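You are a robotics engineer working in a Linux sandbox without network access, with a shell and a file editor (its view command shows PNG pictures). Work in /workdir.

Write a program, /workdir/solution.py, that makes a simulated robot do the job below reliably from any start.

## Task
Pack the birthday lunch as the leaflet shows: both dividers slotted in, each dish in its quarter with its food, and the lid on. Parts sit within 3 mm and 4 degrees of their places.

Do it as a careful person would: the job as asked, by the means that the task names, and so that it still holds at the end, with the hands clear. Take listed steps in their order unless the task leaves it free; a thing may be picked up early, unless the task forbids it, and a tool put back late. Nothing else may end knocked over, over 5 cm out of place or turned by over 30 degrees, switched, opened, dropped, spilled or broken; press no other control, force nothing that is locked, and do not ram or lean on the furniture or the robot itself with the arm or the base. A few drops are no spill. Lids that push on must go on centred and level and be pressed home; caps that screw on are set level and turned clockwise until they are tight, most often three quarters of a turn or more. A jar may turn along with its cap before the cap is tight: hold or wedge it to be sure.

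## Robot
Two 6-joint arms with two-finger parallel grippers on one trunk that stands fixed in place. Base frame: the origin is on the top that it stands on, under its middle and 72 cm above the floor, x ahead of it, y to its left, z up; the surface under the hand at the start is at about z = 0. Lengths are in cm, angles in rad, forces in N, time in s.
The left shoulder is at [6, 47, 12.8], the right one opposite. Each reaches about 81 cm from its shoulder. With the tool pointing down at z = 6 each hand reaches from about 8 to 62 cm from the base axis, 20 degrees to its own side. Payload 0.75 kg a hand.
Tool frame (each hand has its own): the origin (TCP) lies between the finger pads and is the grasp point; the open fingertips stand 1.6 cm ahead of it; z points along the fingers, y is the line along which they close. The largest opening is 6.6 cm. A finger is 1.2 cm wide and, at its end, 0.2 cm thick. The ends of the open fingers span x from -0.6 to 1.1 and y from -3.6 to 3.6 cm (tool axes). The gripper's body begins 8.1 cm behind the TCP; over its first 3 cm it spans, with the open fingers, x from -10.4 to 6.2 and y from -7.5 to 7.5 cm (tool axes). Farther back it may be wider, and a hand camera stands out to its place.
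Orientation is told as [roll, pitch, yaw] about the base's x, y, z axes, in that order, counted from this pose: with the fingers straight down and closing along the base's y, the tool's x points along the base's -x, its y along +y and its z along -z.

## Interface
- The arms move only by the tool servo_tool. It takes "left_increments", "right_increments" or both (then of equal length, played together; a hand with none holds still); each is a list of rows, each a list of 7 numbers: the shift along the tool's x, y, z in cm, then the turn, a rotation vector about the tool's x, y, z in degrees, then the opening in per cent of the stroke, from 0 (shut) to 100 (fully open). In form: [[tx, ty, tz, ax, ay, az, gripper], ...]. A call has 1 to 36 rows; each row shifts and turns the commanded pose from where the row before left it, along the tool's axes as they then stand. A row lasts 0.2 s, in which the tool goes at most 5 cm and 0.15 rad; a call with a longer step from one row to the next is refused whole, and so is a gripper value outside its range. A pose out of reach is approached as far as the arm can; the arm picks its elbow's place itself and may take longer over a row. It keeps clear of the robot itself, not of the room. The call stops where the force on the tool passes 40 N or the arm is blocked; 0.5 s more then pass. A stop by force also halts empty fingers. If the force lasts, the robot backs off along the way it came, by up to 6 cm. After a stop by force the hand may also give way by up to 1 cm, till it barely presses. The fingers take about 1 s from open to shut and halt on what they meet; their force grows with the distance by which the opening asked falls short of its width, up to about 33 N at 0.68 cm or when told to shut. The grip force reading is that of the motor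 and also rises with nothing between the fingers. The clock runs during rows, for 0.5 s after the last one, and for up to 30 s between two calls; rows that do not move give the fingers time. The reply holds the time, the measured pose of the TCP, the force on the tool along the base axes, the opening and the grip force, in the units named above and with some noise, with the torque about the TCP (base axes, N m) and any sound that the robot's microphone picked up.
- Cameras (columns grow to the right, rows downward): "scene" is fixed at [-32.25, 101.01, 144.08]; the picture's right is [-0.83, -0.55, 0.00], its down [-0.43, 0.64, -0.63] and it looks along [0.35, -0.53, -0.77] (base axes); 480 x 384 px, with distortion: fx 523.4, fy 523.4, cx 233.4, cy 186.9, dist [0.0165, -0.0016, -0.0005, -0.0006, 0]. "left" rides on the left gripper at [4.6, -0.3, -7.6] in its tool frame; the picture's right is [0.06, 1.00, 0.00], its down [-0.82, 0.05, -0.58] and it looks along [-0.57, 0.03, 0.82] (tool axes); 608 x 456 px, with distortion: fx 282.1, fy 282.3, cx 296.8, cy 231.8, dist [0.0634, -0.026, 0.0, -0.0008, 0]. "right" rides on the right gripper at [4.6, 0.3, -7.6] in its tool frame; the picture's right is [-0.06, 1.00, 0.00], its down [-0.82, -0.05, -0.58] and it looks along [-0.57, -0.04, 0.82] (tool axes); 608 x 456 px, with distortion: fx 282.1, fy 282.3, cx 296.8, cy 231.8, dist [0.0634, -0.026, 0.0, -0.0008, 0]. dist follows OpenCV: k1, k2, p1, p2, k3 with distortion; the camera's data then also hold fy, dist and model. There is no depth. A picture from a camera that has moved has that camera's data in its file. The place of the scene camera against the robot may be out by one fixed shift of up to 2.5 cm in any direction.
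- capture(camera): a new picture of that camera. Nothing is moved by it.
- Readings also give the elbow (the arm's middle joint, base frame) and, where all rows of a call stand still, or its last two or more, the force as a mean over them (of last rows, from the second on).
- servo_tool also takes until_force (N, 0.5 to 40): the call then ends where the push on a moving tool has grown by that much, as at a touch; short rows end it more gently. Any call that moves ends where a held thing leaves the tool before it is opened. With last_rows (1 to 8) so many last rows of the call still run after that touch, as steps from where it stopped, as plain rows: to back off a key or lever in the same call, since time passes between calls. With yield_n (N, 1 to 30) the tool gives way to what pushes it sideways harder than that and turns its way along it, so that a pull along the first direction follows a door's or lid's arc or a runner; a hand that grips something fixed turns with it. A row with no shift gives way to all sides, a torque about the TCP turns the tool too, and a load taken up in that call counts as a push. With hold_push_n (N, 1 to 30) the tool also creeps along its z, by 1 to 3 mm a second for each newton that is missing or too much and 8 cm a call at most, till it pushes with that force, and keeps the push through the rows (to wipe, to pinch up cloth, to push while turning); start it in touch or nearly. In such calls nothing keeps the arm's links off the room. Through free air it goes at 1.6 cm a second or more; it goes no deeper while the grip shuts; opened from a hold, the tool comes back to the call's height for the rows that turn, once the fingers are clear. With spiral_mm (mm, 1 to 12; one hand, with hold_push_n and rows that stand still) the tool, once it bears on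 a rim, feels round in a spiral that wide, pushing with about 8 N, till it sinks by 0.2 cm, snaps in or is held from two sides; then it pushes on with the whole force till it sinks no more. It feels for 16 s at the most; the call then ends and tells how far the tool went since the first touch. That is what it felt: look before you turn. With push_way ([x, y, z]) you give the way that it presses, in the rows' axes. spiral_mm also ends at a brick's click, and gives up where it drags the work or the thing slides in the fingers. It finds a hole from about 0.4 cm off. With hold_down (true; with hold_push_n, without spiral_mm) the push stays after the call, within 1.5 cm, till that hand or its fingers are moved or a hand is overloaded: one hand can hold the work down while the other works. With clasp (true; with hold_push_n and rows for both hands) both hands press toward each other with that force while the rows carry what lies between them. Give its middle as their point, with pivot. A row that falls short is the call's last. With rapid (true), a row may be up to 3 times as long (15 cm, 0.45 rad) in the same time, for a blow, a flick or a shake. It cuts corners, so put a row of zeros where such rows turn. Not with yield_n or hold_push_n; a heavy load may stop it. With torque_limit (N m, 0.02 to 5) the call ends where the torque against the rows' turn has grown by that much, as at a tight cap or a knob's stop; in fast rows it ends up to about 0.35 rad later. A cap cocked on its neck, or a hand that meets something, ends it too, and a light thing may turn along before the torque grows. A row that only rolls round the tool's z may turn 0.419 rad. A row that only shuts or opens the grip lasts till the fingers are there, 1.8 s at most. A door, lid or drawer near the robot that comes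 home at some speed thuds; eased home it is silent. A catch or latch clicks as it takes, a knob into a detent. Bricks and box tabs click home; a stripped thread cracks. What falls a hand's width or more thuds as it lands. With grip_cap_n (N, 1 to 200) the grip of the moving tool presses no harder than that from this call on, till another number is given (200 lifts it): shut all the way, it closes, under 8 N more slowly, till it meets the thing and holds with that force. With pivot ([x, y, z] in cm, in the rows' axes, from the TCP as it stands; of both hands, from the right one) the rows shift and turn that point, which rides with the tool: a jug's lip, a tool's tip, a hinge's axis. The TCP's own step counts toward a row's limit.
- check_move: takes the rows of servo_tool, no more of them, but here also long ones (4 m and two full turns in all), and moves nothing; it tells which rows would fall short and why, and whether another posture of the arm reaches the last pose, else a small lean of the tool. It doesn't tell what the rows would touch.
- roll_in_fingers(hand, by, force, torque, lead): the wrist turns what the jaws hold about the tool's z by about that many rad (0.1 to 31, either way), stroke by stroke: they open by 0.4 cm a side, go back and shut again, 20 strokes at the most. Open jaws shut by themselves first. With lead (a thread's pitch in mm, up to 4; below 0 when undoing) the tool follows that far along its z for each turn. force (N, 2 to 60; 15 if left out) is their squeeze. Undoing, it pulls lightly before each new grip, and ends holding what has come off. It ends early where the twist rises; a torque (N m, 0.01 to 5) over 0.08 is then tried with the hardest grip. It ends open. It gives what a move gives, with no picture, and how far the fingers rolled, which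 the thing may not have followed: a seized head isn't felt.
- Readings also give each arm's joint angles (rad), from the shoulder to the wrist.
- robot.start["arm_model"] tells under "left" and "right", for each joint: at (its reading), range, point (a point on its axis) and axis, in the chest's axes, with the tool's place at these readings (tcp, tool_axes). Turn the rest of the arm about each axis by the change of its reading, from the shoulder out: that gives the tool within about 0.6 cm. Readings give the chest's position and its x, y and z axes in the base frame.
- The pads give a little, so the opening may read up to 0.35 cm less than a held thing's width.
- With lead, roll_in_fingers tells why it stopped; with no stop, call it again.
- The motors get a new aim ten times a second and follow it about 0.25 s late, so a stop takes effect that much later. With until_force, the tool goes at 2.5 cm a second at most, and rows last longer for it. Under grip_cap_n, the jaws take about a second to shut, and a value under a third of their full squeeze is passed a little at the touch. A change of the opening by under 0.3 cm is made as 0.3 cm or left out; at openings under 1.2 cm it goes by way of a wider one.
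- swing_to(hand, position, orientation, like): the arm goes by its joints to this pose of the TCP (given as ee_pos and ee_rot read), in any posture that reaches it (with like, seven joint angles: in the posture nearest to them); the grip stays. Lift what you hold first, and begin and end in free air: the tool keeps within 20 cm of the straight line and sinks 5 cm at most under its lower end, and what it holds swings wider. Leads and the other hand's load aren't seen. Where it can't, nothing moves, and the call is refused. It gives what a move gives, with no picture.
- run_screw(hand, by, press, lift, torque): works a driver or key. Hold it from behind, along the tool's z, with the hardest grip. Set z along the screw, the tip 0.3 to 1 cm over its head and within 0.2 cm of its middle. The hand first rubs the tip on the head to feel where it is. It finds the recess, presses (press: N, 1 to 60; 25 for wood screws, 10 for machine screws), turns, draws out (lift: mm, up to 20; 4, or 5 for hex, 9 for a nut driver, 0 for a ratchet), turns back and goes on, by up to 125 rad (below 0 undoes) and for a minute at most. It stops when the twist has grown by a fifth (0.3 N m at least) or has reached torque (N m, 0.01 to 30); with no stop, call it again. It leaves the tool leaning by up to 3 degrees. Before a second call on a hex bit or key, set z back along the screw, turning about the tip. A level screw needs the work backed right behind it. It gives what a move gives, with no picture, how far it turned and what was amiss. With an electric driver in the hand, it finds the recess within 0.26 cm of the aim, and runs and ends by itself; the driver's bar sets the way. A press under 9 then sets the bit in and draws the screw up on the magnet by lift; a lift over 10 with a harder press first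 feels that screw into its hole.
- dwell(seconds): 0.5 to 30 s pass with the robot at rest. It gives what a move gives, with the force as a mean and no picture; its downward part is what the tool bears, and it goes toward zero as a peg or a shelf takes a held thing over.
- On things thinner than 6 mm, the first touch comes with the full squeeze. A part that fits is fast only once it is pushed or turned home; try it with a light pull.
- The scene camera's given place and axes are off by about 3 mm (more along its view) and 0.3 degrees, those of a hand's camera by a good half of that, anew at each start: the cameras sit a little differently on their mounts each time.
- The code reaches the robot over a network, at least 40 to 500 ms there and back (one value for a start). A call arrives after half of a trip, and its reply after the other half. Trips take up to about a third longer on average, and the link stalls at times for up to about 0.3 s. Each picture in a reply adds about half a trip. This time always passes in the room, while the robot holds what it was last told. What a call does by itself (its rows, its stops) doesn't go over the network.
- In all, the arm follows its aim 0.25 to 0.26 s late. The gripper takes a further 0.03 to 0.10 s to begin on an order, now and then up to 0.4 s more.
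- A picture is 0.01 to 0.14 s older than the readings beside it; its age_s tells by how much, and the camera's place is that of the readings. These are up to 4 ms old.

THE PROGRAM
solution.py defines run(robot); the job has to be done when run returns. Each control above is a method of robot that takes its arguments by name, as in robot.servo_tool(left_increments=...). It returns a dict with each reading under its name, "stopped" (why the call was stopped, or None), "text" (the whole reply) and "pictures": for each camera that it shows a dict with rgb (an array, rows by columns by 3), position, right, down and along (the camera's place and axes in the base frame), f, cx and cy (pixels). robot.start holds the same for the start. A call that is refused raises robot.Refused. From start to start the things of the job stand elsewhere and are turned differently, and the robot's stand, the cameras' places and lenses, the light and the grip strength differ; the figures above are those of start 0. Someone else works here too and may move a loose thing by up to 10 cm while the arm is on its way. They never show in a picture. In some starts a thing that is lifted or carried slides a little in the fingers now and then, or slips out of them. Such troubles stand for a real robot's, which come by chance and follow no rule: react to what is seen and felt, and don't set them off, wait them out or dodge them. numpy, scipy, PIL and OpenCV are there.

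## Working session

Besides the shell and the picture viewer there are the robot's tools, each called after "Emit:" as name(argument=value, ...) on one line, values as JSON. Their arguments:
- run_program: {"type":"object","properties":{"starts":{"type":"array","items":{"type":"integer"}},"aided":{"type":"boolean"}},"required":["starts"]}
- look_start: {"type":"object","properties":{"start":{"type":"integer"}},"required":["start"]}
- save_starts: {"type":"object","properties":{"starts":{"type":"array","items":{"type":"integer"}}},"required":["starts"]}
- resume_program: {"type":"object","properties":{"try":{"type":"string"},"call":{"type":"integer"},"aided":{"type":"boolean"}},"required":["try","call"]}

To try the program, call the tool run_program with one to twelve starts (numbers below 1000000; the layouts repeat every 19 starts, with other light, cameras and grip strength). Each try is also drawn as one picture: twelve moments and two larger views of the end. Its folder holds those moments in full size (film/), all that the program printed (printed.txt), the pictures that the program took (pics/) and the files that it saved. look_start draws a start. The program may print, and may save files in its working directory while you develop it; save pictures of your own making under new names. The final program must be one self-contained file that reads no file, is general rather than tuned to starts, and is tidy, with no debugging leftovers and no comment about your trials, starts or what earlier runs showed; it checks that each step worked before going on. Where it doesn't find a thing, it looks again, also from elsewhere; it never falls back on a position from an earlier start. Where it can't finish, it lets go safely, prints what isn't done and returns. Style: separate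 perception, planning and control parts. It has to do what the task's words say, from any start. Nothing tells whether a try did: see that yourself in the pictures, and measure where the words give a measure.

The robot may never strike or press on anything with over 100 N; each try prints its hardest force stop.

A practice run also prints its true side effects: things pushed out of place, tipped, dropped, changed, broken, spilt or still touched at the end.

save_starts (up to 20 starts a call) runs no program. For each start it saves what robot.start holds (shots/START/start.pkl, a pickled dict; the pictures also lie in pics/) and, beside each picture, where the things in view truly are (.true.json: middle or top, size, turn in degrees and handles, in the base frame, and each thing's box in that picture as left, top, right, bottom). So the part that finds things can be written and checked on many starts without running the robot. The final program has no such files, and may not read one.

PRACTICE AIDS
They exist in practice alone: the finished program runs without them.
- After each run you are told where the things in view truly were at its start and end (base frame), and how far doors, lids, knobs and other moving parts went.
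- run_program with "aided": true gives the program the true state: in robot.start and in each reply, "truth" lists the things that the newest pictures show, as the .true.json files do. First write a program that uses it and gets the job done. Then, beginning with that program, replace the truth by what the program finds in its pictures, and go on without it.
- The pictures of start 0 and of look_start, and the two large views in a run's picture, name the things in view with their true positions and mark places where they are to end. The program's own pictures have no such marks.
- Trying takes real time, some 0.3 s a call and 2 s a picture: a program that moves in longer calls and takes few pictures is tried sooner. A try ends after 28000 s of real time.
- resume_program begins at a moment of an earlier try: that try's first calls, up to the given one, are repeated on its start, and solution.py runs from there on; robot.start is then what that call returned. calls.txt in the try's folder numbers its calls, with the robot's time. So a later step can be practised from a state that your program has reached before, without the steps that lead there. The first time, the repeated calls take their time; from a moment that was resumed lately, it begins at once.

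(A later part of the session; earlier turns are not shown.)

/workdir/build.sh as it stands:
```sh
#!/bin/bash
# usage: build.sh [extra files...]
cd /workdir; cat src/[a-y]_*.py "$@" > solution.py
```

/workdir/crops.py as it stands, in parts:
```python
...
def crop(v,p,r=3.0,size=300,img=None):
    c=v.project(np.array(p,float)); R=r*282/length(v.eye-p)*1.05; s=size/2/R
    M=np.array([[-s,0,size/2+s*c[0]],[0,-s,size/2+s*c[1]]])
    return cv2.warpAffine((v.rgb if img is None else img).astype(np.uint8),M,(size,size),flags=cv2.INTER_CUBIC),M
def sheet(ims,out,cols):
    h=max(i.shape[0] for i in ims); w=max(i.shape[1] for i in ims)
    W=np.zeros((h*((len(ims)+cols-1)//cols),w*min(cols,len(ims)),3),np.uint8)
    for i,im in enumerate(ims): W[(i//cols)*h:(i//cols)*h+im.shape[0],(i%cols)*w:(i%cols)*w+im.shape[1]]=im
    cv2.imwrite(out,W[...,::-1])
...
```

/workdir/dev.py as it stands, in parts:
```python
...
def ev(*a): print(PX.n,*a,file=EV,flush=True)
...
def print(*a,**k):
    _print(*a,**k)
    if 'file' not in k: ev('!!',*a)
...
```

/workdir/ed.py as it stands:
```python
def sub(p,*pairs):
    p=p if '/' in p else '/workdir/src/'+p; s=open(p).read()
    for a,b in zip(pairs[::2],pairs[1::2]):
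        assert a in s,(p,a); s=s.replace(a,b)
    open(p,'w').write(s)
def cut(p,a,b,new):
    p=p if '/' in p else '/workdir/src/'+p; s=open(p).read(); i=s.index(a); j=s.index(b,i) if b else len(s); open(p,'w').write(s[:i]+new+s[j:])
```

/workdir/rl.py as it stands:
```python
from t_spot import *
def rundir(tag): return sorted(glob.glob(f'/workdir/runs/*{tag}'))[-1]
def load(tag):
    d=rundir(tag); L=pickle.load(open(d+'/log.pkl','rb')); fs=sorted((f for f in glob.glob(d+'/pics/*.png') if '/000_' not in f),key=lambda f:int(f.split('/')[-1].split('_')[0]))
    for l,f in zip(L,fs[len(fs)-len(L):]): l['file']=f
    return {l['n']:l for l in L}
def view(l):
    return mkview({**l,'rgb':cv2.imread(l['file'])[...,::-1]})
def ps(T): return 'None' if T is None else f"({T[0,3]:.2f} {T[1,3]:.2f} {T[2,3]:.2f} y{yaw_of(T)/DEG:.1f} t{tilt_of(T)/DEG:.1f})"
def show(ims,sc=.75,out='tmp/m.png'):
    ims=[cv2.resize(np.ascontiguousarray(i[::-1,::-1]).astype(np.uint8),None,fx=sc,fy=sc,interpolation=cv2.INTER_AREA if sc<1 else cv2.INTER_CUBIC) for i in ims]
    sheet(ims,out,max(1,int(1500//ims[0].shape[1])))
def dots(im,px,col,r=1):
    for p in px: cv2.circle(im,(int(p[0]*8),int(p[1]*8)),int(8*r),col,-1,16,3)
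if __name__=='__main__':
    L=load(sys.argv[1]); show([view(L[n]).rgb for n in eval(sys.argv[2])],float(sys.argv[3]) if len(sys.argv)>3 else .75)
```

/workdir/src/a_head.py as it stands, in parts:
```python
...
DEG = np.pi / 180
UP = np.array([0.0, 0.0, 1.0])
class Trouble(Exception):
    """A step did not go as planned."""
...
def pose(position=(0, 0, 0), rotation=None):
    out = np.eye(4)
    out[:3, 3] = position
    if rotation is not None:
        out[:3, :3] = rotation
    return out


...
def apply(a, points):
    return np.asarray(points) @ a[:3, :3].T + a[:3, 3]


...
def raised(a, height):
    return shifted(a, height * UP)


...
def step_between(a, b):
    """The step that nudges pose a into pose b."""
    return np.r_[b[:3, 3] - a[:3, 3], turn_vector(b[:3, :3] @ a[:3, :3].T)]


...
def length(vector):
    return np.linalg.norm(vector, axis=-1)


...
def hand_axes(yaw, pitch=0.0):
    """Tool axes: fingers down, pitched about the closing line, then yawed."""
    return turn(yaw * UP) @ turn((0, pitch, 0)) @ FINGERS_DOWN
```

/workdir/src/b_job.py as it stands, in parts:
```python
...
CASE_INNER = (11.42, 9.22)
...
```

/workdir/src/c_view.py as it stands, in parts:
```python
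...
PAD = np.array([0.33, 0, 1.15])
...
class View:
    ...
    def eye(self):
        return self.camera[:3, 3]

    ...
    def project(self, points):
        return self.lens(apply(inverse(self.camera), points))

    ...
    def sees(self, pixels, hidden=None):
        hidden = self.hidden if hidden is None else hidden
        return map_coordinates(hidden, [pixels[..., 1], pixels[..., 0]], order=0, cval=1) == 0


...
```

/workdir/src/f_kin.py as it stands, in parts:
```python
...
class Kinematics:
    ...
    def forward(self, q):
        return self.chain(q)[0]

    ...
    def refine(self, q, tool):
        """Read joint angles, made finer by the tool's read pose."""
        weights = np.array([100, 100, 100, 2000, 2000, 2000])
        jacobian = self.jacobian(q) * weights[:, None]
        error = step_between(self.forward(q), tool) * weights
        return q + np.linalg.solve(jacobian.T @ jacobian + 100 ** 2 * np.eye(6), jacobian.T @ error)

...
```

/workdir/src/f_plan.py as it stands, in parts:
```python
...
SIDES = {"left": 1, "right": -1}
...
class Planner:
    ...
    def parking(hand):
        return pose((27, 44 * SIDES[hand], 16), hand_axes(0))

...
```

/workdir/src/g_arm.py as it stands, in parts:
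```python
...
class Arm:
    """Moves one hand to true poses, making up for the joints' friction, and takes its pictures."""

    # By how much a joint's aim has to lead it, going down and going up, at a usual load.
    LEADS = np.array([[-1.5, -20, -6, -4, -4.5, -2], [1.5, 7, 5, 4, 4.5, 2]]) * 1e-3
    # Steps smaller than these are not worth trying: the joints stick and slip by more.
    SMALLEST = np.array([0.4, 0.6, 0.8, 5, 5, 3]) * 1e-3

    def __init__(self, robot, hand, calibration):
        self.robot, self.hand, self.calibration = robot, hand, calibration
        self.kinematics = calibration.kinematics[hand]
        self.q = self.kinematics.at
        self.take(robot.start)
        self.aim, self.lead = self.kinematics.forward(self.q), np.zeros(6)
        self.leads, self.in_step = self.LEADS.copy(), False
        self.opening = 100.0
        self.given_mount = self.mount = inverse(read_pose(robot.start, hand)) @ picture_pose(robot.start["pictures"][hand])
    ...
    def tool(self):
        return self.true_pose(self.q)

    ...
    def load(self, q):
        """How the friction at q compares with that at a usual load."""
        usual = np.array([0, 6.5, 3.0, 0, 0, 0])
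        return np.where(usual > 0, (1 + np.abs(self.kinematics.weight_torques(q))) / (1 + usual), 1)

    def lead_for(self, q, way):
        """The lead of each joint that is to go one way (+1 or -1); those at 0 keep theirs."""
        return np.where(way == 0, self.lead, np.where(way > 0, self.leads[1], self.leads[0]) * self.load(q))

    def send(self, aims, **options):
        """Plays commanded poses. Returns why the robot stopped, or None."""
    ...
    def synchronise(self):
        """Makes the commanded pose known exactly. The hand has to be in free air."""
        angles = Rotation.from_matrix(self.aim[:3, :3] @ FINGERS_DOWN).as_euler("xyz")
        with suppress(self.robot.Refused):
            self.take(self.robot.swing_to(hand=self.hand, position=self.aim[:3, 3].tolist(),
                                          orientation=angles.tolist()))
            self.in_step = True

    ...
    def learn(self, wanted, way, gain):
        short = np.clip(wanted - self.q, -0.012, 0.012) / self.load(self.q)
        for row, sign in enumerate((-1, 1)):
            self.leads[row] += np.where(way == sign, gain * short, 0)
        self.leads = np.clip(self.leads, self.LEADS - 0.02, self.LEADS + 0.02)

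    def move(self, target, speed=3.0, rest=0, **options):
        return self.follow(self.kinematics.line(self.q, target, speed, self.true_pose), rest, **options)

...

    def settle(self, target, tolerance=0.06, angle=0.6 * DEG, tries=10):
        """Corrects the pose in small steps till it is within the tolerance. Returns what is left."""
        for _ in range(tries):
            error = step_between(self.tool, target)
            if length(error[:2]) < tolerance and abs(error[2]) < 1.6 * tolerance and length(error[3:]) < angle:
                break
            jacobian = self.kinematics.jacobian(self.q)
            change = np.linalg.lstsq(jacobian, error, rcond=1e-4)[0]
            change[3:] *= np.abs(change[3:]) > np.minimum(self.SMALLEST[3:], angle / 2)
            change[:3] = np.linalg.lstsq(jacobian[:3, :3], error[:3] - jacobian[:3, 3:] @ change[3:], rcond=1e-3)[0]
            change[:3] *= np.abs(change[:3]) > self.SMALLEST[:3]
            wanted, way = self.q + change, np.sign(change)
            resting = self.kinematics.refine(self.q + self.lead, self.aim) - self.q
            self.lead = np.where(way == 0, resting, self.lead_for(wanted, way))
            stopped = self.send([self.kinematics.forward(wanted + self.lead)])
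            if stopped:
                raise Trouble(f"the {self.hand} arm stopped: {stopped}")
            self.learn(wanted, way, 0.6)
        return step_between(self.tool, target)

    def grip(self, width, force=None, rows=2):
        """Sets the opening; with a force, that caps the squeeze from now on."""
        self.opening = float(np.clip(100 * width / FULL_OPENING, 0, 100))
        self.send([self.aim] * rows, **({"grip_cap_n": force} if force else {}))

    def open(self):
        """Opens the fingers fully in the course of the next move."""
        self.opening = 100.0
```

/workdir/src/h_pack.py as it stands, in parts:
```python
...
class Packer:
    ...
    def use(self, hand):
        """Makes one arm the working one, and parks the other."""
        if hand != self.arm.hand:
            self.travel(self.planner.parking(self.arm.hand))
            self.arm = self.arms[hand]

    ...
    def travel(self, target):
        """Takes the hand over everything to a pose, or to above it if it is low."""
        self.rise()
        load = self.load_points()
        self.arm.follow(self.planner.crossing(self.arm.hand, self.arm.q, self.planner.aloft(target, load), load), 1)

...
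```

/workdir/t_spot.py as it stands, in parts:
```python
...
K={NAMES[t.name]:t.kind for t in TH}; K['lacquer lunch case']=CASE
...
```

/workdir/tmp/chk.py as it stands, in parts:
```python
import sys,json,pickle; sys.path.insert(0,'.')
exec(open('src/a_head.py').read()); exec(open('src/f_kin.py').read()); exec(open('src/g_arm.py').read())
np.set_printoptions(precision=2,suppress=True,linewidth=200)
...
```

```bash
cd /workdir && cat > tmp/t.py <<'EOF'
import pickle,glob,numpy as np,cv2
np.set_printoptions(precision=1,suppress=True,linewidth=200)
o=pickle.load(open(sorted(glob.glob('runs/*/sys.pkl'))[-1],'rb'))
W=np.full((500,1500,3),255,np.uint8)
for r,h in enumerate(('left','right')):
    s=[x for x in o if x[0]==h and x[1] in('stair','wait')]; c=np.array([x[2][-1] for x in s])*1e3; q=np.array([x[3] for x in s])*1e3
    for j in range(6):
        k=110/np.ptp(c[:,j])*2; P=np.c_[125+250*j+k*(c[:,j]-c[:,j].mean()),125+250*r-k*(q[:,j]-q[:,j].mean())].astype(np.int32)
        cv2.polylines(W,[P],False,(200,150,150)); [cv2.circle(W,tuple(map(int,p)),2,(0,0,200),-1) for p in P]
        cv2.putText(W,f'{h} j{j} range {np.ptp(c[:,j]):.0f}',(250*j+5,250*r+14),0,.45,(0,0,0))
    for t in sorted({x[1] for x in o if 'dith' in x[1]}):
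        e=np.array([x[3]-x[2][-1] for x in o if x[0]==h and x[1]==t])*1e3; print(h,t,e.mean(0),e.std(0))
    e=(q-c); print('up',e[8:16].mean(0),e[8:16].std(0),'down',e[36:48].mean(0),e[36:48].std(0)); print('wait',q[-5:]-q[-5])
cv2.imwrite('tmp/m.png',W)
EOF
./py tmp/t.py
```

```text
left dither1.5_1 [-0.4 20.7  6.5 -0.5 -0.6 -0.6] [1.5 7.5 3.7 1.  1.2 1.7]
left dither1.5_2 [-0.5 19.6  6.  -1.4 -1.  -1.6] [1.3 2.5 2.2 0.7 1.5 1.7]
left dither2.5_1 [-0.3 16.2  8.6 -0.4 -0.4 -0.3] [0.7 4.  4.1 1.3 1.8 1.1]
left dither2.5_2 [-3.6 18.9  8.9 -0.3 -2.4 -3.9] [1.3 0.9 2.8 1.2 2.5 1.7]
up [-3.4  3.   2.4 -5.8 -3.1 -1.3] [1.8 3.9 2.2 2.3 3.8 2.3] down [ 0.1 33.8 11.   1.9  2.3  0.9] [1.3 2.3 2.8 1.2 3.  2.2]
wait [[ 0.   0.   0.   0.   0.   0. ]
 [-0.5  3.7 -0.8  6.2  1.3 -0.1]
 [-0.3  4.  -0.1  5.9  1.3  0.2]
 [-0.2  3.8  0.9  5.9  0.5  0.3]
 [-0.2  4.6 -0.1  5.2  2.5  1.5]]
right dither1.5_1 [ 0.1 16.3  9.  -0.2 -2.6  1.3] [1.5 6.7 1.3 1.5 1.3 2. ]
right dither1.5_2 [ 0.8 18.4  7.9  0.1 -2.5  2.4] [0.7 2.3 2.  1.1 2.9 1.3]
right dither2.5_1 [ 0.3 18.2  5.4 -0.5 -0.7  2.6] [1.3 4.8 2.8 1.1 1.9 1.4]
right dither2.5_2 [-0.7 19.6  3.3  1.2  2.3 -0.6] [0.8 3.5 3.  1.7 1.1 2.2]
up [-1.4  7.1  3.1 -1.6  0.1 -0.9] [0.8 1.9 1.4 1.8 2.3 2.8] down [ 0.7 31.7  9.8  4.8  2.7  0.1] [0.9 1.4 1.1 2.9 1.4 2.9]
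wait [[ 0.   0.   0.   0.   0.   0. ]
 [ 0.5  1.  -0.5 -1.1  1.1  0.8]
 [ 0.8  0.6  0.8 -1.1  0.2  1.1]
 [ 0.5  1.1  1.2  4.6  0.5  1.9]
 [ 0.9  1.9  1.1  3.5  1.5  2.6]]
```

View /workdir/tmp/m.png

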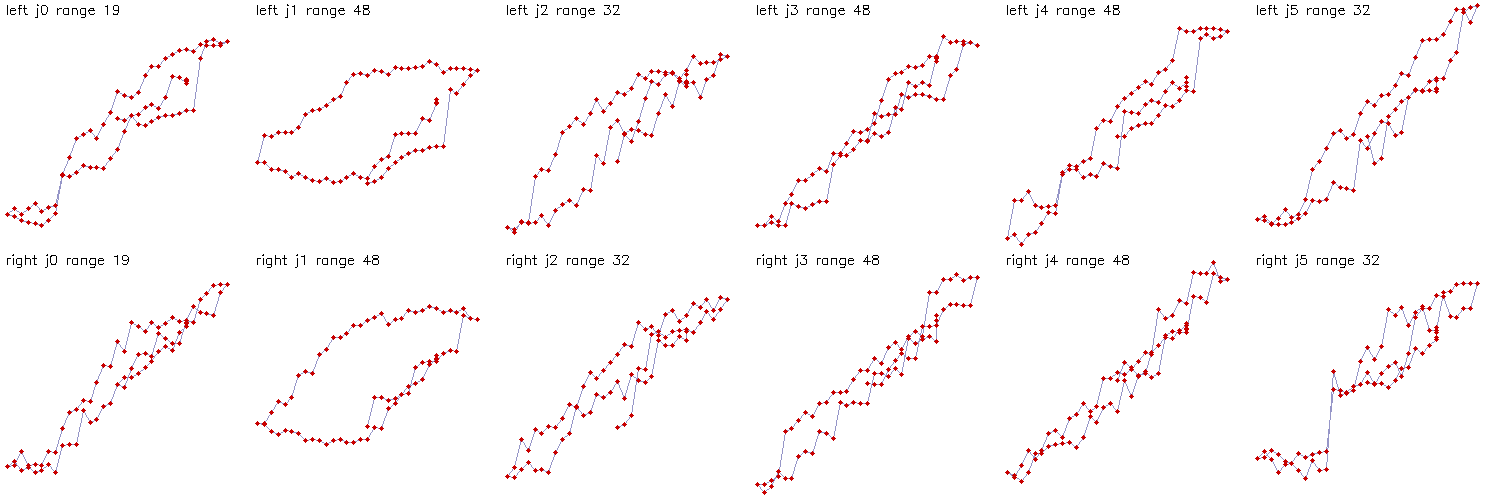

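```bash
cd /workdir && cat > x3.py <<'EOF'
def main(pk):
    out=[]; rng=np.random.default_rng(1)
    for hand,P,yaw in (('left',(22.5,2,9),-90),):
        pk.use(hand); a=pk.arm; pk.travel(pose(P,hand_axes(yaw*DEG))); K=a.kinematics; q0=a.q.copy()
        def go(tag,cmds):
            a.send([K.forward(q0+c) for c in cmds]); r=a.reading
            out.append((hand,tag,np.array(cmds),a.q-q0,a.force,PX.t,r[hand+'_ee_pos'],r[hand+'_ee_rot'],np.array(r[hand+'_joint angles'])[K.used]-q0,r[hand+'_elbow']))
        mid=np.array([0,-15,-6,0,0,0])*1e-3
        for k in range(8): go('wait',[mid]*2)
        for j,s in enumerate((.7,2,1,1.5,1.5,1.5)):
            for k in list(range(0,12))+list(range(12,-12,-1))+list(range(-12,1)): go(f'stair{j}',[mid+np.eye(6)[j]*s*k*1e-3])
    pickle.dump(out,open('sys.pkl','wb'))
EOF
./build.sh dev.py x3.py
```

```text
(no output)
```

Emit:
run_program(starts=[24], aided=true)

```text
start 24: the program ran to its end; ended at 271 s after 306 calls; force stops 0; side effects: none; picture: runs/017_start24/film.png
truly, at the start (base frame, cm): lacquer lunch case middle [28.0, -5.0, 2.8], turned -90.0 degrees; long divider middle [28.3, -24.8, 2.8], turned 1.0 degrees; short divider middle [28.3, -29.2, 2.8], turned 1.0 degrees; blue oblong dish middle [44.2, 30.3, 1.8], turned -102.0 degrees; green oblong dish middle [41.6, 18.1, 1.8], turned -102.0 degrees; white round dish middle [35.4, 28.1, 2.2], turned -102.0 degrees; pink round dish middle [32.8, 15.8, 2.2], turned -102.0 degrees; grilled salmon piece middle [25.3, 39.0, 1.8], turned -178.0 degrees; omelette slice middle [16.4, 36.3, 1.2], turned 128.0 degrees; omelette slice middle [15.3, 19.2, 1.2], turned -83.0 degrees; simmered pumpkin piece middle [32.0, 36.5, 2.3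], turned -102.0 degrees; moulded rice middle [28.5, 22.6, 2.4], turned -102.0 degrees; lacquer lid middle [30.5, -43.5, 1.5], turned 0.0 degrees; cypress serving board middle [33.0, 24.5, 0.4], turned -102.0 degrees; birthday lunch leaflet middle [55.9, -5.3, 13.3], turned -91.0 degrees; divider stand middle [28.3, -27.0, 1.0], turned 1.0 degrees
truly, at the end (base frame, cm): lacquer lunch case middle [28.0, -5.0, 2.8], turned -90.0 degrees; long divider middle [28.3, -24.8, 2.8], turned 1.0 degrees; short divider middle [28.3, -29.2, 2.8], turned 1.0 degrees; blue oblong dish middle [44.2, 30.3, 1.8], turned -102.0 degrees; green oblong dish middle [41.6, 18.1, 1.8], turned -102.0 degrees; white round dish middle [35.4, 28.1, 2.2], turned -102.0 degrees; pink round dish middle [32.8, 15.8, 2.2], turned -102.0 degrees; grilled salmon piece middle [25.3, 39.0, 1.8], turned -178.0 degrees; omelette slice middle [16.4, 36.3, 1.2], turned 128.0 degrees; omelette slice middle [15.3, 19.2, 1.2], turned -83.0 degrees; simmered pumpkin piece middle [32.0, 36.5, 2.3], turned -102.0 degrees; moulded rice middle [28.5, 22.6, 2.4], turned -102.0 degrees; lacquer lid middle [30.5, -43.5, 1.5], turned 0.0 degrees; divider stand middle [28.3, -27.0, 1.0], turned 1.0 degrees; cypress serving board middle [33.0, 24.5, 0.4], turned -102.0 degrees; birthday lunch leaflet middle [55.9, -5.3, 13.3], turned -91.0 degrees
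calls 306 t 271.0
```

```bash
cd /workdir && cat > tmp/t.py <<'EOF'
import pickle,glob,numpy as np,cv2
np.set_printoptions(precision=1,suppress=True,linewidth=200)
o=pickle.load(open(sorted(glob.glob('runs/*/sys.pkl'))[-1],'rb'))
for x in o[:8]: print(x[6],x[7],x[8]*1e3,x[3]*1e3,x[9])
W=np.full((750,1500,3),255,np.uint8); s=o[8:]
c=np.array([x[2][-1] for x in s])*1e3; q=np.array([x[3] for x in s])*1e3; raw=np.array([x[8] for x in s])*1e3
for j in range(6):
    for v,col in ((c,(0,0,0)),(raw,(0,160,0)),(q,(0,0,220))):
        P=np.c_[np.arange(len(s))*5,62+125*j-(2.4 if j==1 else 4)*(v[:,j]-v[:,j].mean())].astype(np.int32); cv2.polylines(W,[P],False,col,1,16)
cv2.imwrite('tmp/m.png',W)
EOF
./py tmp/t.py
```

```text
[22.36, 2.37, 8.08] [-0.004, 0.021, -1.571] [ 1.   1.  -2.3 -0.2  1.6  0.9] [ 0.1  0.3 -0.5 -1.  -0.1  0.3] [12.61, 29.01, 36.61]
[22.36, 2.38, 8.08] [-0.004, 0.021, -1.571] [ 1.   1.  -2.3 -0.2  1.6  0.9] [-0.   0.  -0.  -1.  -0.3  0.3] [12.61, 29.01, 36.61]
[22.36, 2.38, 8.08] [-0.004, 0.021, -1.571] [-1.   1.  -2.3 -0.2  1.6  0.9] [-0.   0.  -0.  -1.  -0.3  0.3] [12.61, 29.01, 36.61]
[22.37, 2.38, 8.08] [-0.004, 0.021, -1.571] [-1.   1.  -2.3 -0.2  1.6  0.9] [-0.2  0.1 -0.2 -1.  -0.3  0.1] [12.61, 29.01, 36.61]
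[22.37, 2.38, 8.08] [-0.004, 0.021, -1.571] [-1.   1.  -2.3 -0.2  1.6  0.9] [-0.2  0.1 -0.2 -1.  -0.3  0.1] [12.61, 29.01, 36.61]
[22.37, 2.39, 8.08] [-0.004, 0.021, -1.571] [-1.   1.  -2.3 -0.2  1.6  0.9] [-0.3 -0.2  0.3 -1.  -0.5 -0. ] [12.61, 29.01, 36.61]
[22.37, 2.39, 8.08] [-0.004, 0.021, -1.571] [-1.   1.  -2.3 -0.2  1.6  0.9] [-0.3 -0.2  0.3 -1.  -0.5 -0. ] [12.61, 29.01, 36.61]
[22.38, 2.39, 8.08] [-0.004, 0.021, -1.571] [-1.   1.  -2.3 -0.2  1.6  0.9] [-0.5 -0.1  0.1 -1.  -0.4 -0.2] [12.61, 29.01, 36.61]
```

View /workdir/tmp/m.png

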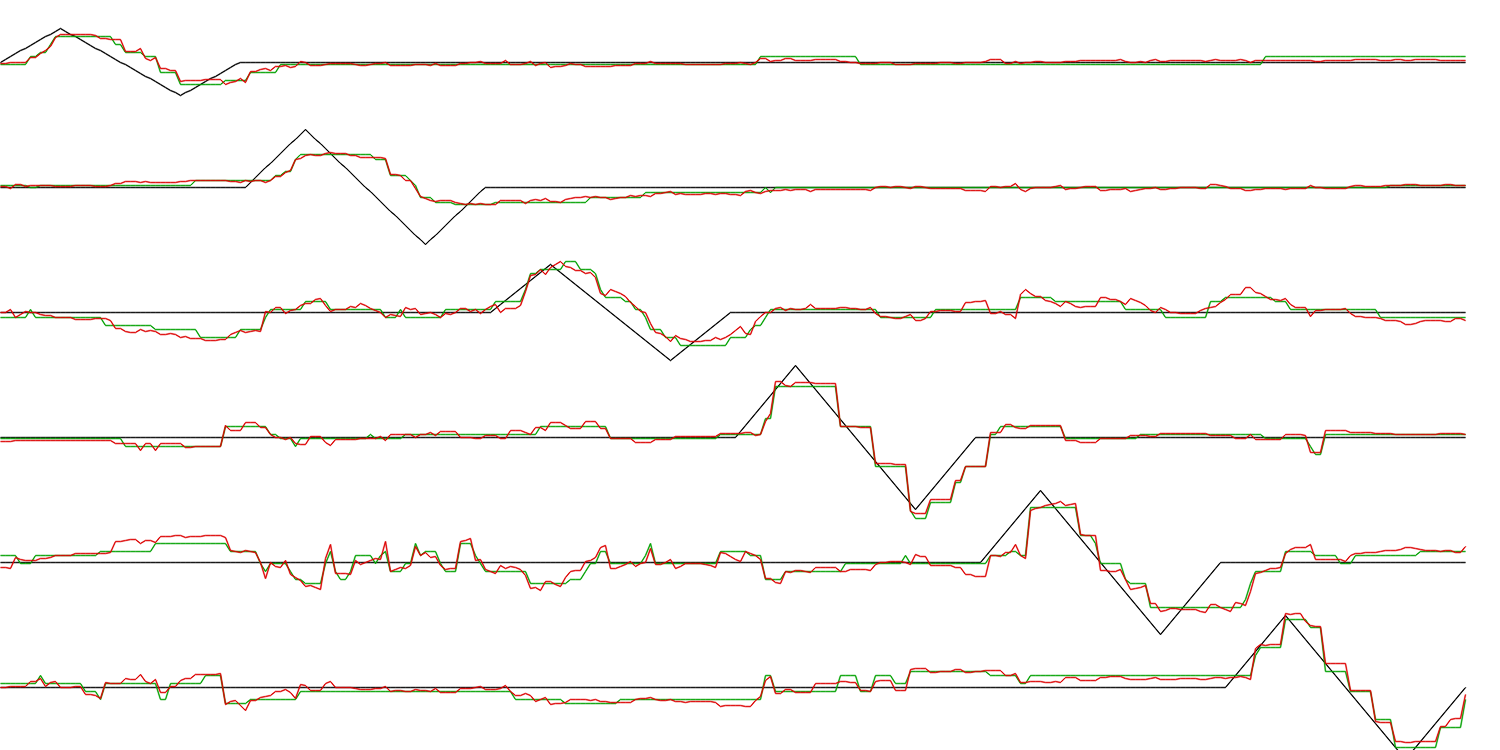

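```bash
cd /workdir && cat > tmp/e.py <<'EOF'
from ed import *
cut('g_arm.py','    def settle(self, target','    def grip(self','''    def settle(self, target, aside=0.06, height=0.12, spin=0.8 * DEG, tilt=1.2 * DEG, tries=10):
        """Corrects the pose in small steps till the pads are within some tolerances of the target.
        Once height and tilt are good, shoulder and elbow rest, since they stick the most."""
        for _ in range(tries):
            error = step_between(self.tool @ pose(PAD), target @ pose(PAD))
            rough = abs(error[2]) > height or length(error[3:5]) > tilt
            if not rough and length(error[:2]) < aside and abs(error[5]) < spin:
                return True
            jacobian = self.kinematics.jacobian(self.q)
            jacobian[:3] += np.cross(jacobian[3:].T, self.tool[:3, :3] @ PAD).T
            used = np.ones(6, bool) if rough else self.NIMBLE
            weights = np.array([1, 1, 1, 15, 15, 15] if rough else [1, 1, 0.3, 2, 2, 15])
            change = np.zeros(6)
            change[used] = np.linalg.lstsq(jacobian[:, used] * weights[:, None], error * weights, rcond=1e-4)[0]
            change *= np.abs(change) > self.SMALLEST
            wanted, way = self.q + change, np.sign(change)
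            kept = self.kinematics.refine(self.q + self.lead, self.aim) - self.q
            slack = self.leads.mean(0) * self.load(self.q)
            self.lead = np.where(way == 0, np.where(self.NIMBLE, kept, slack), self.lead_for(wanted, way))
            stopped = self.send([self.kinematics.forward(wanted + self.lead)])
            if stopped:
                raise Trouble(f"the {self.hand} arm stopped: {stopped}")
            self.learn(wanted, way, 0.3)
        return False

''')
sub('g_arm.py','''    # Steps smaller than these are not worth trying: the joints stick and slip by more.
    SMALLEST = np.array([0.4, 0.6, 0.8, 5, 5, 3]) * 1e-3
''','''    # Steps smaller than these are not worth trying: the joints stick and slip by more.
    SMALLEST = np.array([0.5, 1, 1, 4, 1.5, 3]) * 1e-3
    NIMBLE = np.array([True, False, False, False, True, True])
''')
EOF
./py tmp/e.py; cat > x3.py <<'EOF'
def main(pk):
    rng=np.random.default_rng(1)
    for hand in SIDES:
        pk.use(hand); a=pk.arm; send=a.send; rec=[]
        for k in range(14):
            T=pose((rng.uniform(21,33),rng.uniform(-11,3),8),hand_axes(rng.choice([0,-90,90 if hand=='right' else -90])*DEG+rng.normal(0,.1)))
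            try: pk.travel(raised(T,5))
            except Trouble: continue
            a.move(raised(T,2),1.5); a.move(T,.5); es=[]
            def s(aims,**o):
                es.append(step_between(a.tool@pose(PAD),T@pose(PAD))); return send(aims,**o)
            a.send=s; ok=a.settle(T); a.grip(6.6); a.grip(6.6); a.send=send
            ev(hand[0],ok,len(es)-2,'xy',' '.join(f'{100*length(e[:2]):.0f}' for e in es),'z',' '.join(f'{100*e[2]:.0f}' for e in es[:-1]),'ang',es[-1][3:]/DEG)
        ev(a.leads*1e3); pk.travel(pk.planner.parking(hand))
EOF
./build.sh dev.py x3.py
```

```text
(no output)
```

Emit:
run_program(starts=[24], aided=true)

```text
start 24: the program ran to its end; ended at 306 s after 251 calls; force stops 0; side effects: none; picture: runs/018_start24/film.png
truly, at the start (base frame, cm): lacquer lunch case middle [28.0, -5.0, 2.8], turned -90.0 degrees; long divider middle [28.3, -24.8, 2.8], turned 1.0 degrees; short divider middle [28.3, -29.2, 2.8], turned 1.0 degrees; blue oblong dish middle [44.2, 30.3, 1.8], turned -102.0 degrees; green oblong dish middle [41.6, 18.1, 1.8], turned -102.0 degrees; white round dish middle [35.4, 28.1, 2.2], turned -102.0 degrees; pink round dish middle [32.8, 15.8, 2.2], turned -102.0 degrees; grilled salmon piece middle [25.3, 39.0, 1.8], turned -178.0 degrees; omelette slice middle [16.4, 36.3, 1.2], turned 128.0 degrees; omelette slice middle [15.3, 19.2, 1.2], turned -83.0 degrees; simmered pumpkin piece middle [32.0, 36.5, 2.3], turned -102.0 degrees; moulded rice middle [28.5, 22.6, 2.4], turned -102.0 degrees; lacquer lid middle [30.5, -43.5, 1.5], turned 0.0 degrees; cypress serving board middle [33.0, 24.5, 0.4], turned -102.0 degrees; birthday lunch leaflet middle [55.9, -5.3, 13.3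], turned -91.0 degrees; divider stand middle [28.3, -27.0, 1.0], turned 1.0 degrees
truly, at the end (base frame, cm): lacquer lunch case middle [23.5, -7.5, 2.8], turned -90.0 degrees; long divider middle [28.3, -24.8, 2.8], turned 1.0 degrees; short divider middle [28.3, -29.2, 2.8], turned 1.0 degrees; blue oblong dish middle [44.2, 30.3, 1.8], turned -102.0 degrees; green oblong dish middle [41.6, 18.1, 1.8], turned -102.0 degrees; white round dish middle [35.4, 28.1, 2.2], turned -102.0 degrees; pink round dish middle [32.8, 15.8, 2.2], turned -102.0 degrees; grilled salmon piece middle [25.3, 39.0, 1.8], turned -178.0 degrees; omelette slice middle [16.4, 36.3, 1.2], turned 128.0 degrees; omelette slice middle [15.3, 19.2, 1.2], turned -83.0 degrees; simmered pumpkin piece middle [32.0, 36.5, 2.3], turned -102.0 degrees; moulded rice middle [28.5, 22.6, 2.4], turned -102.0 degrees; lacquer lid middle [30.5, -43.5, 1.5], turned 0.0 degrees; divider stand middle [28.3, -27.0, 1.0], turned 1.0 degrees; cypress serving board middle [33.0, 24.5, 0.4], turned -102.0 degrees
calls 251 t 305.5
```

```bash
cd /workdir && cat $(ls -d runs/* | tail -1)/events.txt
```

```text
18 l False 10 xy 14 27 5 10 4 3 5 7 16 15 16 18 z 62 59 36 25 22 20 17 15 7 3 29 ang [-0.14 -0.21  0.21]
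26 l True 2 xy 19 15 2 2 z 45 -19 3 ang [ 0.    0.11 -0.1 ]
33 l True 1 xy 15 4 3 z 33 6 ang [ 0.29 -0.11  0.16]
46 l True 7 xy 11 14 2 4 7 13 13 2 2 z 19 10 12 14 5 -3 6 -6 ang [-0.   -0.    0.11]
57 l True 5 xy 8 9 4 16 3 2 2 z 1 -7 -38 -26 18 6 ang [-0.12 -0.    0.16]
64 l True 1 xy 7 5 4 z 8 10 ang [ 0.15  0.13 -0.06]
75 l True 5 xy 8 7 12 7 6 5 5 z -11 -2 7 5 2 1 ang [0.23 0.1  0.17]
82 l True 1 xy 14 5 5 z -8 -6 ang [-0.28 -0.06 -0.06]
92 l True 4 xy 10 9 8 17 3 2 z 30 5 5 5 5 ang [-0.   -0.   -0.03]
99 l True 1 xy 8 4 3 z -13 -2 ang [0.01 0.11 0.26]
105 l True 0 xy 5 4 z 6 ang [0.   0.06 0.2 ]
105 [[ -0.57 -29.13 -22.2   -4.    -3.86  -1.58]
 [  2.4   -7.45   0.77   4.     7.32   6.14]]
123 r False 10 xy 17 5 9 9 10 12 10 5 11 6 5 4 z 72 61 27 14 1 1 -1 13 13 2 -1 ang [-0.02 -0.23 -0.  ]
139 r False 10 xy 14 10 8 6 10 18 9 15 7 9 24 25 z 41 -3 -3 0 -1 -2 1 2 1 5 14 ang [ 0.09 -0.39 -0.25]
150 r True 5 xy 29 13 10 10 10 6 4 z 42 5 10 9 8 8 ang [ 0.17 -0.02 -0.06]
162 r True 6 xy 9 6 8 10 10 17 3 4 z 4 4 4 2 2 3 2 ang [-0.01  0.23  0.18]
178 r False 10 xy 22 20 10 9 8 12 10 12 24 2 7 11 z 17 -14 -7 -4 -6 -29 2 -14 11 15 -19 ang [-0.12 -0.11 -0.17]
186 r True 2 xy 13 11 3 3 z 6 7 10 ang [ 0.16 -0.09  0.18]
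194 r True 2 xy 9 3 5 17 z 4 13 -7 ang [-0.39  0.15  0.06]
200 r True 0 xy 3 2 z -2 ang [0.11 0.01 0.25]
210 r True 4 xy 22 6 9 13 5 4 z -41 16 21 15 5 ang [-0.01 -0.17 -0.08]
217 r True 1 xy 7 2 2 z 10 11 ang [-0.   -0.    0.16]
226 r True 3 xy 14 9 15 3 4 z -3 6 5 4 ang [ 0.11 -0.01 -0.07]
233 r True 1 xy 17 4 7 z -10 -1 ang [-0.53  0.26  0.21]
239 r True 0 xy 5 5 z -6 ang [-0.29 -0.11  0.13]
249 r True 4 xy 12 27 9 8 4 5 z -7 9 8 7 7 ang [0.12 0.17 0.24]
249 [[ -1.91 -28.78  -9.2   -4.   -13.73  -7.13]
 [  0.31  -2.86   4.05   4.    -3.26  -0.18]]
```

```bash
cd /workdir && cat > x3.py <<'EOF'
def main(pk):
    out=[]; rng=np.random.default_rng(1)
    for hand,P,yaw in (('left',(22.5,2,9),-90),('right',(30,-9,9),0)):
        pk.use(hand); a=pk.arm; pk.travel(pose(P,hand_axes(yaw*DEG))); K=a.kinematics; q0=a.q.copy(); T0=K.forward(q0)
        mid=np.array([0,-18,-6,0,0,0])*1e-3; E=np.eye(6)
        for tag in ('none','roll25','roll80','swing','wig'):
            for k in range(16):
                c=mid+E[0]*rng.normal(0,2.5e-3)+E[4]*rng.normal(0,6e-3)
                if tag=='swing': a.aim=K.forward(q0+c); a.synchronise()
                else:
                    pre={'none':[],'roll25':[c+E[5]*.025],'roll80':[c+E[5]*.08],'wig':[c+E[5]*.025-E[0]*.006-E[4]*.012]}[tag]
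                    a.send([K.forward(q0+x) for x in pre+[c,c]])
                out.append((hand,tag,c-mid,a.q-q0,step_between(K.forward(q0+c-mid),K.forward(a.q))))
        pk.travel(pk.planner.parking(hand))
    for h in SIDES:
        for tag in ('none','roll25','roll80','swing','wig'):
            s=[x for x in out if x[:2]==(h,tag)][2:]; e=np.array([x[3]-x[2] for x in s])*1e3; p=np.array([x[4][:3] for x in s])*100
            ev(h,tag,'q mean',e.mean(0).round(1),'std',e.std(0).round(1),'pos std',p.std(0).round(0),'diff',(np.diff(p,axis=0).std(0)/1.41).round(0))
    pickle.dump(out,open('sys.pkl','wb'))
EOF
./build.sh dev.py x3.py
```

```text
(no output)
```

Emit:
run_program(starts=[24], aided=true)

```text
start 24: the program ran to its end; ended at 203 s after 170 calls; force stops 0; side effects: none; picture: runs/019_start24/film.png
truly, at the start (base frame, cm): lacquer lunch case middle [28.0, -5.0, 2.8], turned -90.0 degrees; long divider middle [28.3, -24.8, 2.8], turned 1.0 degrees; short divider middle [28.3, -29.2, 2.8], turned 1.0 degrees; blue oblong dish middle [44.2, 30.3, 1.8], turned -102.0 degrees; green oblong dish middle [41.6, 18.1, 1.8], turned -102.0 degrees; white round dish middle [35.4, 28.1, 2.2], turned -102.0 degrees; pink round dish middle [32.8, 15.8, 2.2], turned -102.0 degrees; grilled salmon piece middle [25.3, 39.0, 1.8], turned -178.0 degrees; omelette slice middle [16.4, 36.3, 1.2], turned 128.0 degrees; omelette slice middle [15.3, 19.2, 1.2], turned -83.0 degrees; simmered pumpkin piece middle [32.0, 36.5, 2.3], turned -102.0 degrees; moulded rice middle [28.5, 22.6, 2.4], turned -102.0 degrees; lacquer lid middle [30.5, -43.5, 1.5], turned 0.0 degrees; cypress serving board middle [33.0, 24.5, 0.4], turned -102.0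 degrees; birthday lunch leaflet middle [55.9, -5.3, 13.3], turned -91.0 degrees; divider stand middle [28.3, -27.0, 1.0], turned 1.0 degrees
truly, at the end (base frame, cm): lacquer lunch case middle [28.0, -5.0, 2.8], turned -90.0 degrees; long divider middle [28.3, -24.8, 2.8], turned 1.0 degrees; short divider middle [28.3, -29.2, 2.8], turned 1.0 degrees; blue oblong dish middle [44.2, 30.3, 1.8], turned -102.0 degrees; green oblong dish middle [41.6, 18.1, 1.8], turned -102.0 degrees; white round dish middle [35.4, 28.1, 2.2], turned -102.0 degrees; pink round dish middle [32.8, 15.8, 2.2], turned -102.0 degrees; grilled salmon piece middle [25.3, 39.0, 1.8], turned -178.0 degrees; omelette slice middle [16.4, 36.3, 1.2], turned 128.0 degrees; omelette slice middle [15.3, 19.2, 1.2], turned -83.0 degrees; simmered pumpkin piece middle [32.0, 36.5, 2.3], turned -102.0 degrees; moulded rice middle [28.5, 22.6, 2.4], turned -102.0 degrees; lacquer lid middle [30.5, -43.5, 1.5], turned 0.0 degrees; divider stand middle [28.3, -27.0, 1.0], turned 1.0 degrees; cypress serving board middle [33.0, 24.5, 0.4], turned -102.0 degrees
calls 170 t 202.5
```

```bash
cd /workdir && cat $(ls -d runs/* | tail -1)/events.txt
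```

```text
170 left none q mean [ 0.2 -0.3  1.6 -1.1 -0.7 -0.3] std [2.2 0.5 1.  0.7 4.1 1.8] pos std [11.  7.  3.] diff [10.  5.  2.]
170 left roll25 q mean [ 0.5 -1.9  2.2  0.1 -1.4  4.4] std [1.9 0.6 0.8 0.7 3.4 2.9] pos std [8. 6. 3.] diff [9. 6. 1.]
170 left roll80 q mean [ 0.2 -2.7  2.4 -0.9 -2.9  5.3] std [1.9 0.6 0.8 0.9 3.4 2.1] pos std [9. 7. 3.] diff [11.  5.  1.]
170 left swing q mean [ 0.7 -2.4  1.3  1.2 -1.8 -0.9] std [2.6 0.5 0.9 0.5 4.6 0.8] pos std [10. 12.  1.] diff [13. 14.  1.]
170 left wig q mean [-1.2 -2.8  2.7 -0.6 -2.2  4.3] std [1.2 0.5 1.3 1.  4.3 3.7] pos std [6. 6. 2.] diff [5. 6. 1.]
170 right none q mean [ 0.2 -1.2  0.2  0.7  0.1 -0.2] std [2.1 0.5 2.2 1.  3.9 1.7] pos std [9. 8. 6.] diff [8. 9. 2.]
170 right roll25 q mean [ 0.4 -1.8 -1.4  0.1  3.3  6.2] std [1.4 0.7 0.8 1.  4.7 2. ] pos std [8. 8. 2.] diff [8. 8. 1.]
170 right roll80 q mean [-0.2 -1.9 -0.9 -0.4  1.1  7.7] std [1.6 0.4 0.7 1.5 2.8 2.6] pos std [6. 7. 1.] diff [5. 5. 1.]
170 right swing q mean [ 0.3 -2.4  0.1  0.9 -1.8  1. ] std [2.3 0.5 1.  0.9 5.6 1.5] pos std [ 9. 11.  2.] diff [ 9. 13.  1.]
170 right wig q mean [-1.4 -3.   0.5 -0.5 -3.   5. ] std [1.2 0.4 1.3 1.1 3.5 2.9] pos std [6. 6. 2.] diff [5. 5. 1.]
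```

```bash
cd /workdir && cat > tmp/t.py <<'EOF'
from rl import *
L=load('012_start19'); ims=[]
for n,p in ((73,(0,9.0,4.2)),(75,(0,-9,4.2)),(73,(0,-9,4.2)),(22,(0,9,4.2)),(22,(0,-9,4.2)),(22,(-11.2,0,4.2)),(22,(11.2,0,4.2)),(110,(-11.2,0,4.2)),(110,(11.2,0,4.2)),(112,(0,-9,4.2)),(112,(0,9,4.2))):
    v=view(L[n]); C=L[n]['case']; P=apply(C,p)
    if not v.sees(v.project(P[None]))[0]: continue
    im,M=crop(v,P,1.6,370,np.clip(v.rgb*[1.3,3,3],0,255)); o=np.sign(p)*[1,1,0]; t=np.cross(UP,o); w=o*np.r_[CASE_INNER,0]
    for z in (5.5,5.0,4.5):
        for d in (0,.6):
            pts=np.array([w-d*o+s*t+z*UP for s in(-.6,-.35,.35,.6)]); px=v.project(apply(C,pts))@M[:,:2].T+M[:,2]
            dots(im,px,(0,255,0) if d==0 else (0,255,255),1.5)
    ims.append(im)
sheet(ims,'tmp/m.png',4)
EOF
./py tmp/t.py
```

```text
(no output)
```

View /workdir/tmp/m.png

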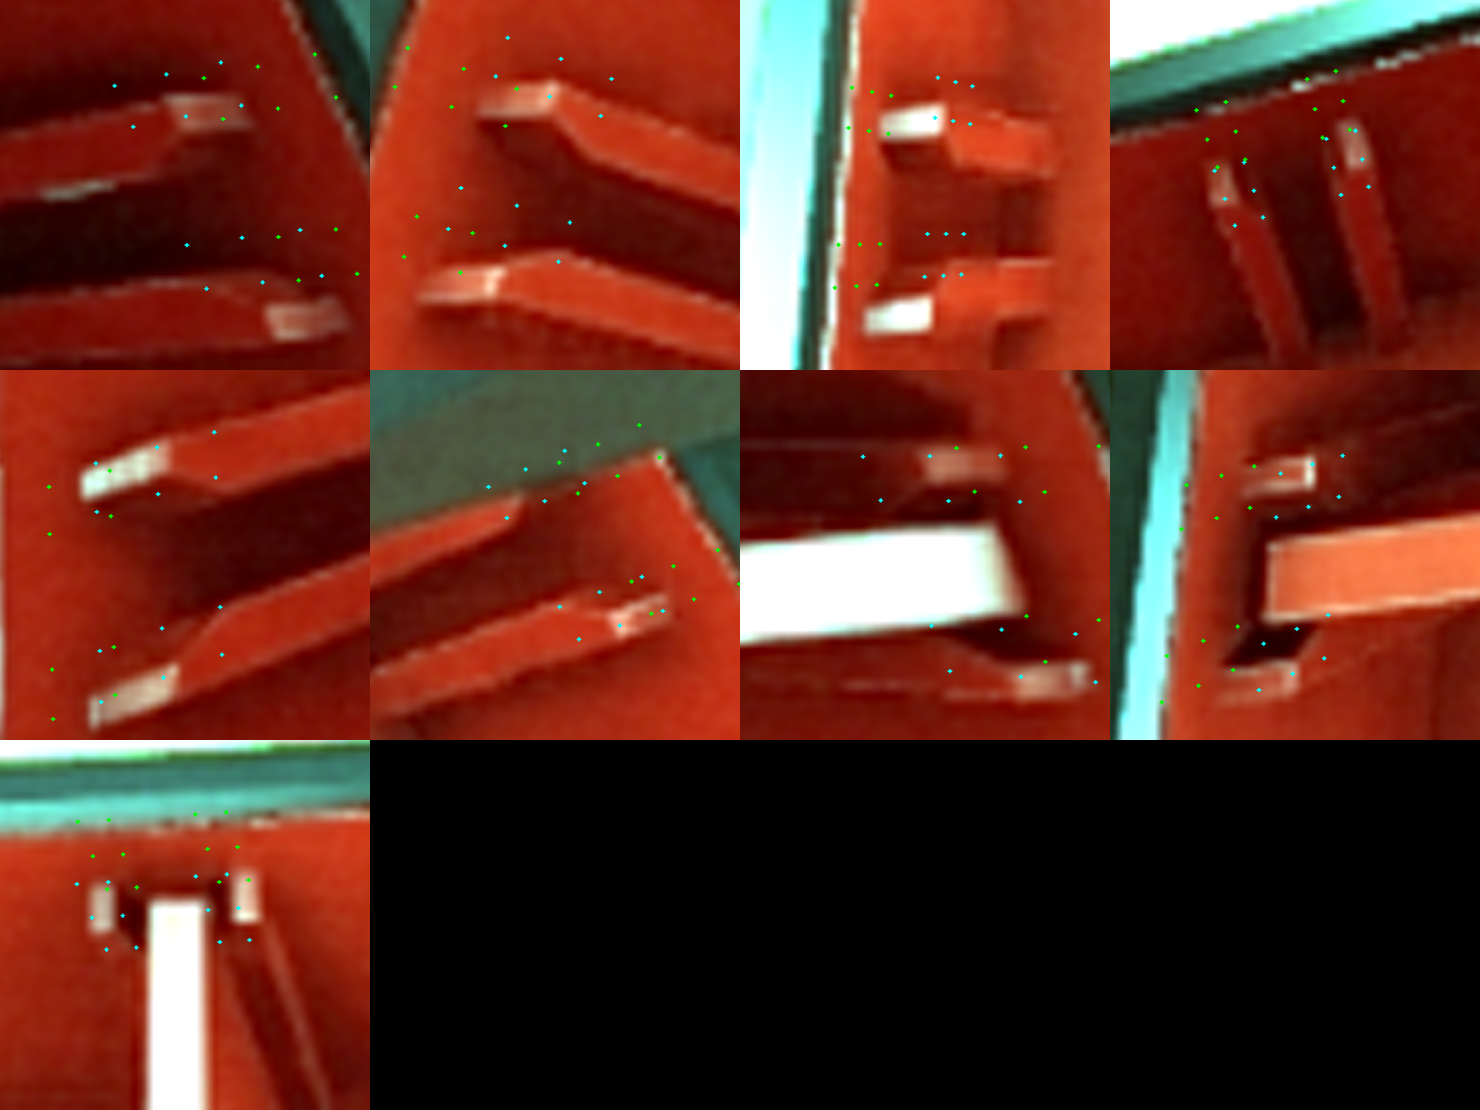

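```bash
cd /workdir && for n in 66 112 113 114 115 116 117 118 162; do sed -n ${n}p runs/014_start19/texts.txt | cut -c1-90; done; echo; for n in 73 74 141 182 183 236 281 282; do sed -n ${n}p runs/014_start24/texts.txt | cut -c1-90; done; cat > tmp/t.py <<'EOF'
from rl import *
L=load('014_start19'); ims=[]
for n in (34,36,75,77):
    v=view(L[n])
    for k in (0,1):
        P=L[n]['things'][k][1]
        if P is None or L[n]['things'][k][2] is not None: continue
        for z in (2,): ims.append(crop(v,apply(P,(0,0,z)),2.4,370,np.clip(v.rgb*[1.3,2,2],0,255))[0])
for n in (71,73,167,169):
    v=view(L[n]); ims.append(crop(v,apply(L[n]['case'],(0,0,3.6)),2,370,np.clip(v.rgb*[1.3,2,2],0,255))[0])
for n in (14,16):
    v=view(L[n]); 
sheet(ims,'tmp/m.png',4)
EOF
./py tmp/t.py
```

```text
66 servo_tool right t=109.1 pos=[27.42, -5.46, 4.09] F=[1.3, -0.6, 0.9] w=0.43 ff=28.8 | r
112 servo_tool right t=172.1 pos=[29.56, -4.17, 9.32] F=[0.3, 1.1, -1.1] w=0.4 ff=29.0 | r
113 servo_tool right t=173.0 pos=[29.59, -4.19, 9.28] F=[2.3, 3.8, -1.1] w=0.4 ff=29.0 | r
114 servo_tool right t=174.1 pos=[29.62, -4.16, 9.09] F=[-4.5, -4.7, 1.7] w=0.4 ff=29.8 | 
115 servo_tool right t=175.2 pos=[29.53, -4.2, 8.84] F=[1.9, 4.7, -0.4] w=0.4 ff=29.1 | ri
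116 servo_tool right t=176.3 pos=[29.48, -4.28, 8.63] F=[1.7, 3.0, -1.2] w=0.4 ff=29.0 | r
117 servo_tool right t=177.4 pos=[29.34, -4.2, 8.3] F=[-2.8, -0.9, 4.7] w=0.4 ff=28.5 | ri
118 servo_tool right t=179.0 pos=[29.27, -4.17, 7.84] F=[-0.1, -1.1, -0.1] w=0.4 ff=28.9 |
162 servo_tool right t=234.9 pos=[25.1, -4.43, 4.3] F=[-0.3, -1.2, -0.3] w=0.4 ff=29.0 | r

73 servo_tool right t=113.2 pos=[27.97, -6.65, 8.2] F=[-1.0, -2.6, 0.7] w=0.39 ff=33.3 | r
74 servo_tool right t=115.3 pos=[27.95, -6.63, 6.79] F=[-0.9, -1.1, -0.1] w=0.39 ff=33.1 |
141 servo_tool right t=194.0 pos=[28.0, -3.68, 4.12] F=[-0.2, 0.4, 0.0] w=0.39 ff=33.3 | r
182 servo_tool right t=239.5 pos=[27.97, -3.51, 8.36] F=[-0.7, -3.0, 0.1] w=0.39 ff=33.0 |
183 servo_tool right t=242.8 pos=[27.92, -3.7, 4.98] F=[-1.6, -0.8, -0.8] w=0.39 ff=32.8 |
236 servo_tool right t=313.1 pos=[30.36, -5.6, 4.36] F=[-1.7, -1.0, 0.3] w=0.39 ff=33.4 | 
281 servo_tool right t=365.6 pos=[29.78, -5.76, 8.31] F=[1.6, 3.7, -0.1] w=0.39 ff=32.9 | 
282 servo_tool right t=369.2 pos=[29.83, -5.83, 4.68] F=[0.6, 0.8, -0.2] w=0.39 ff=32.7 | 
```

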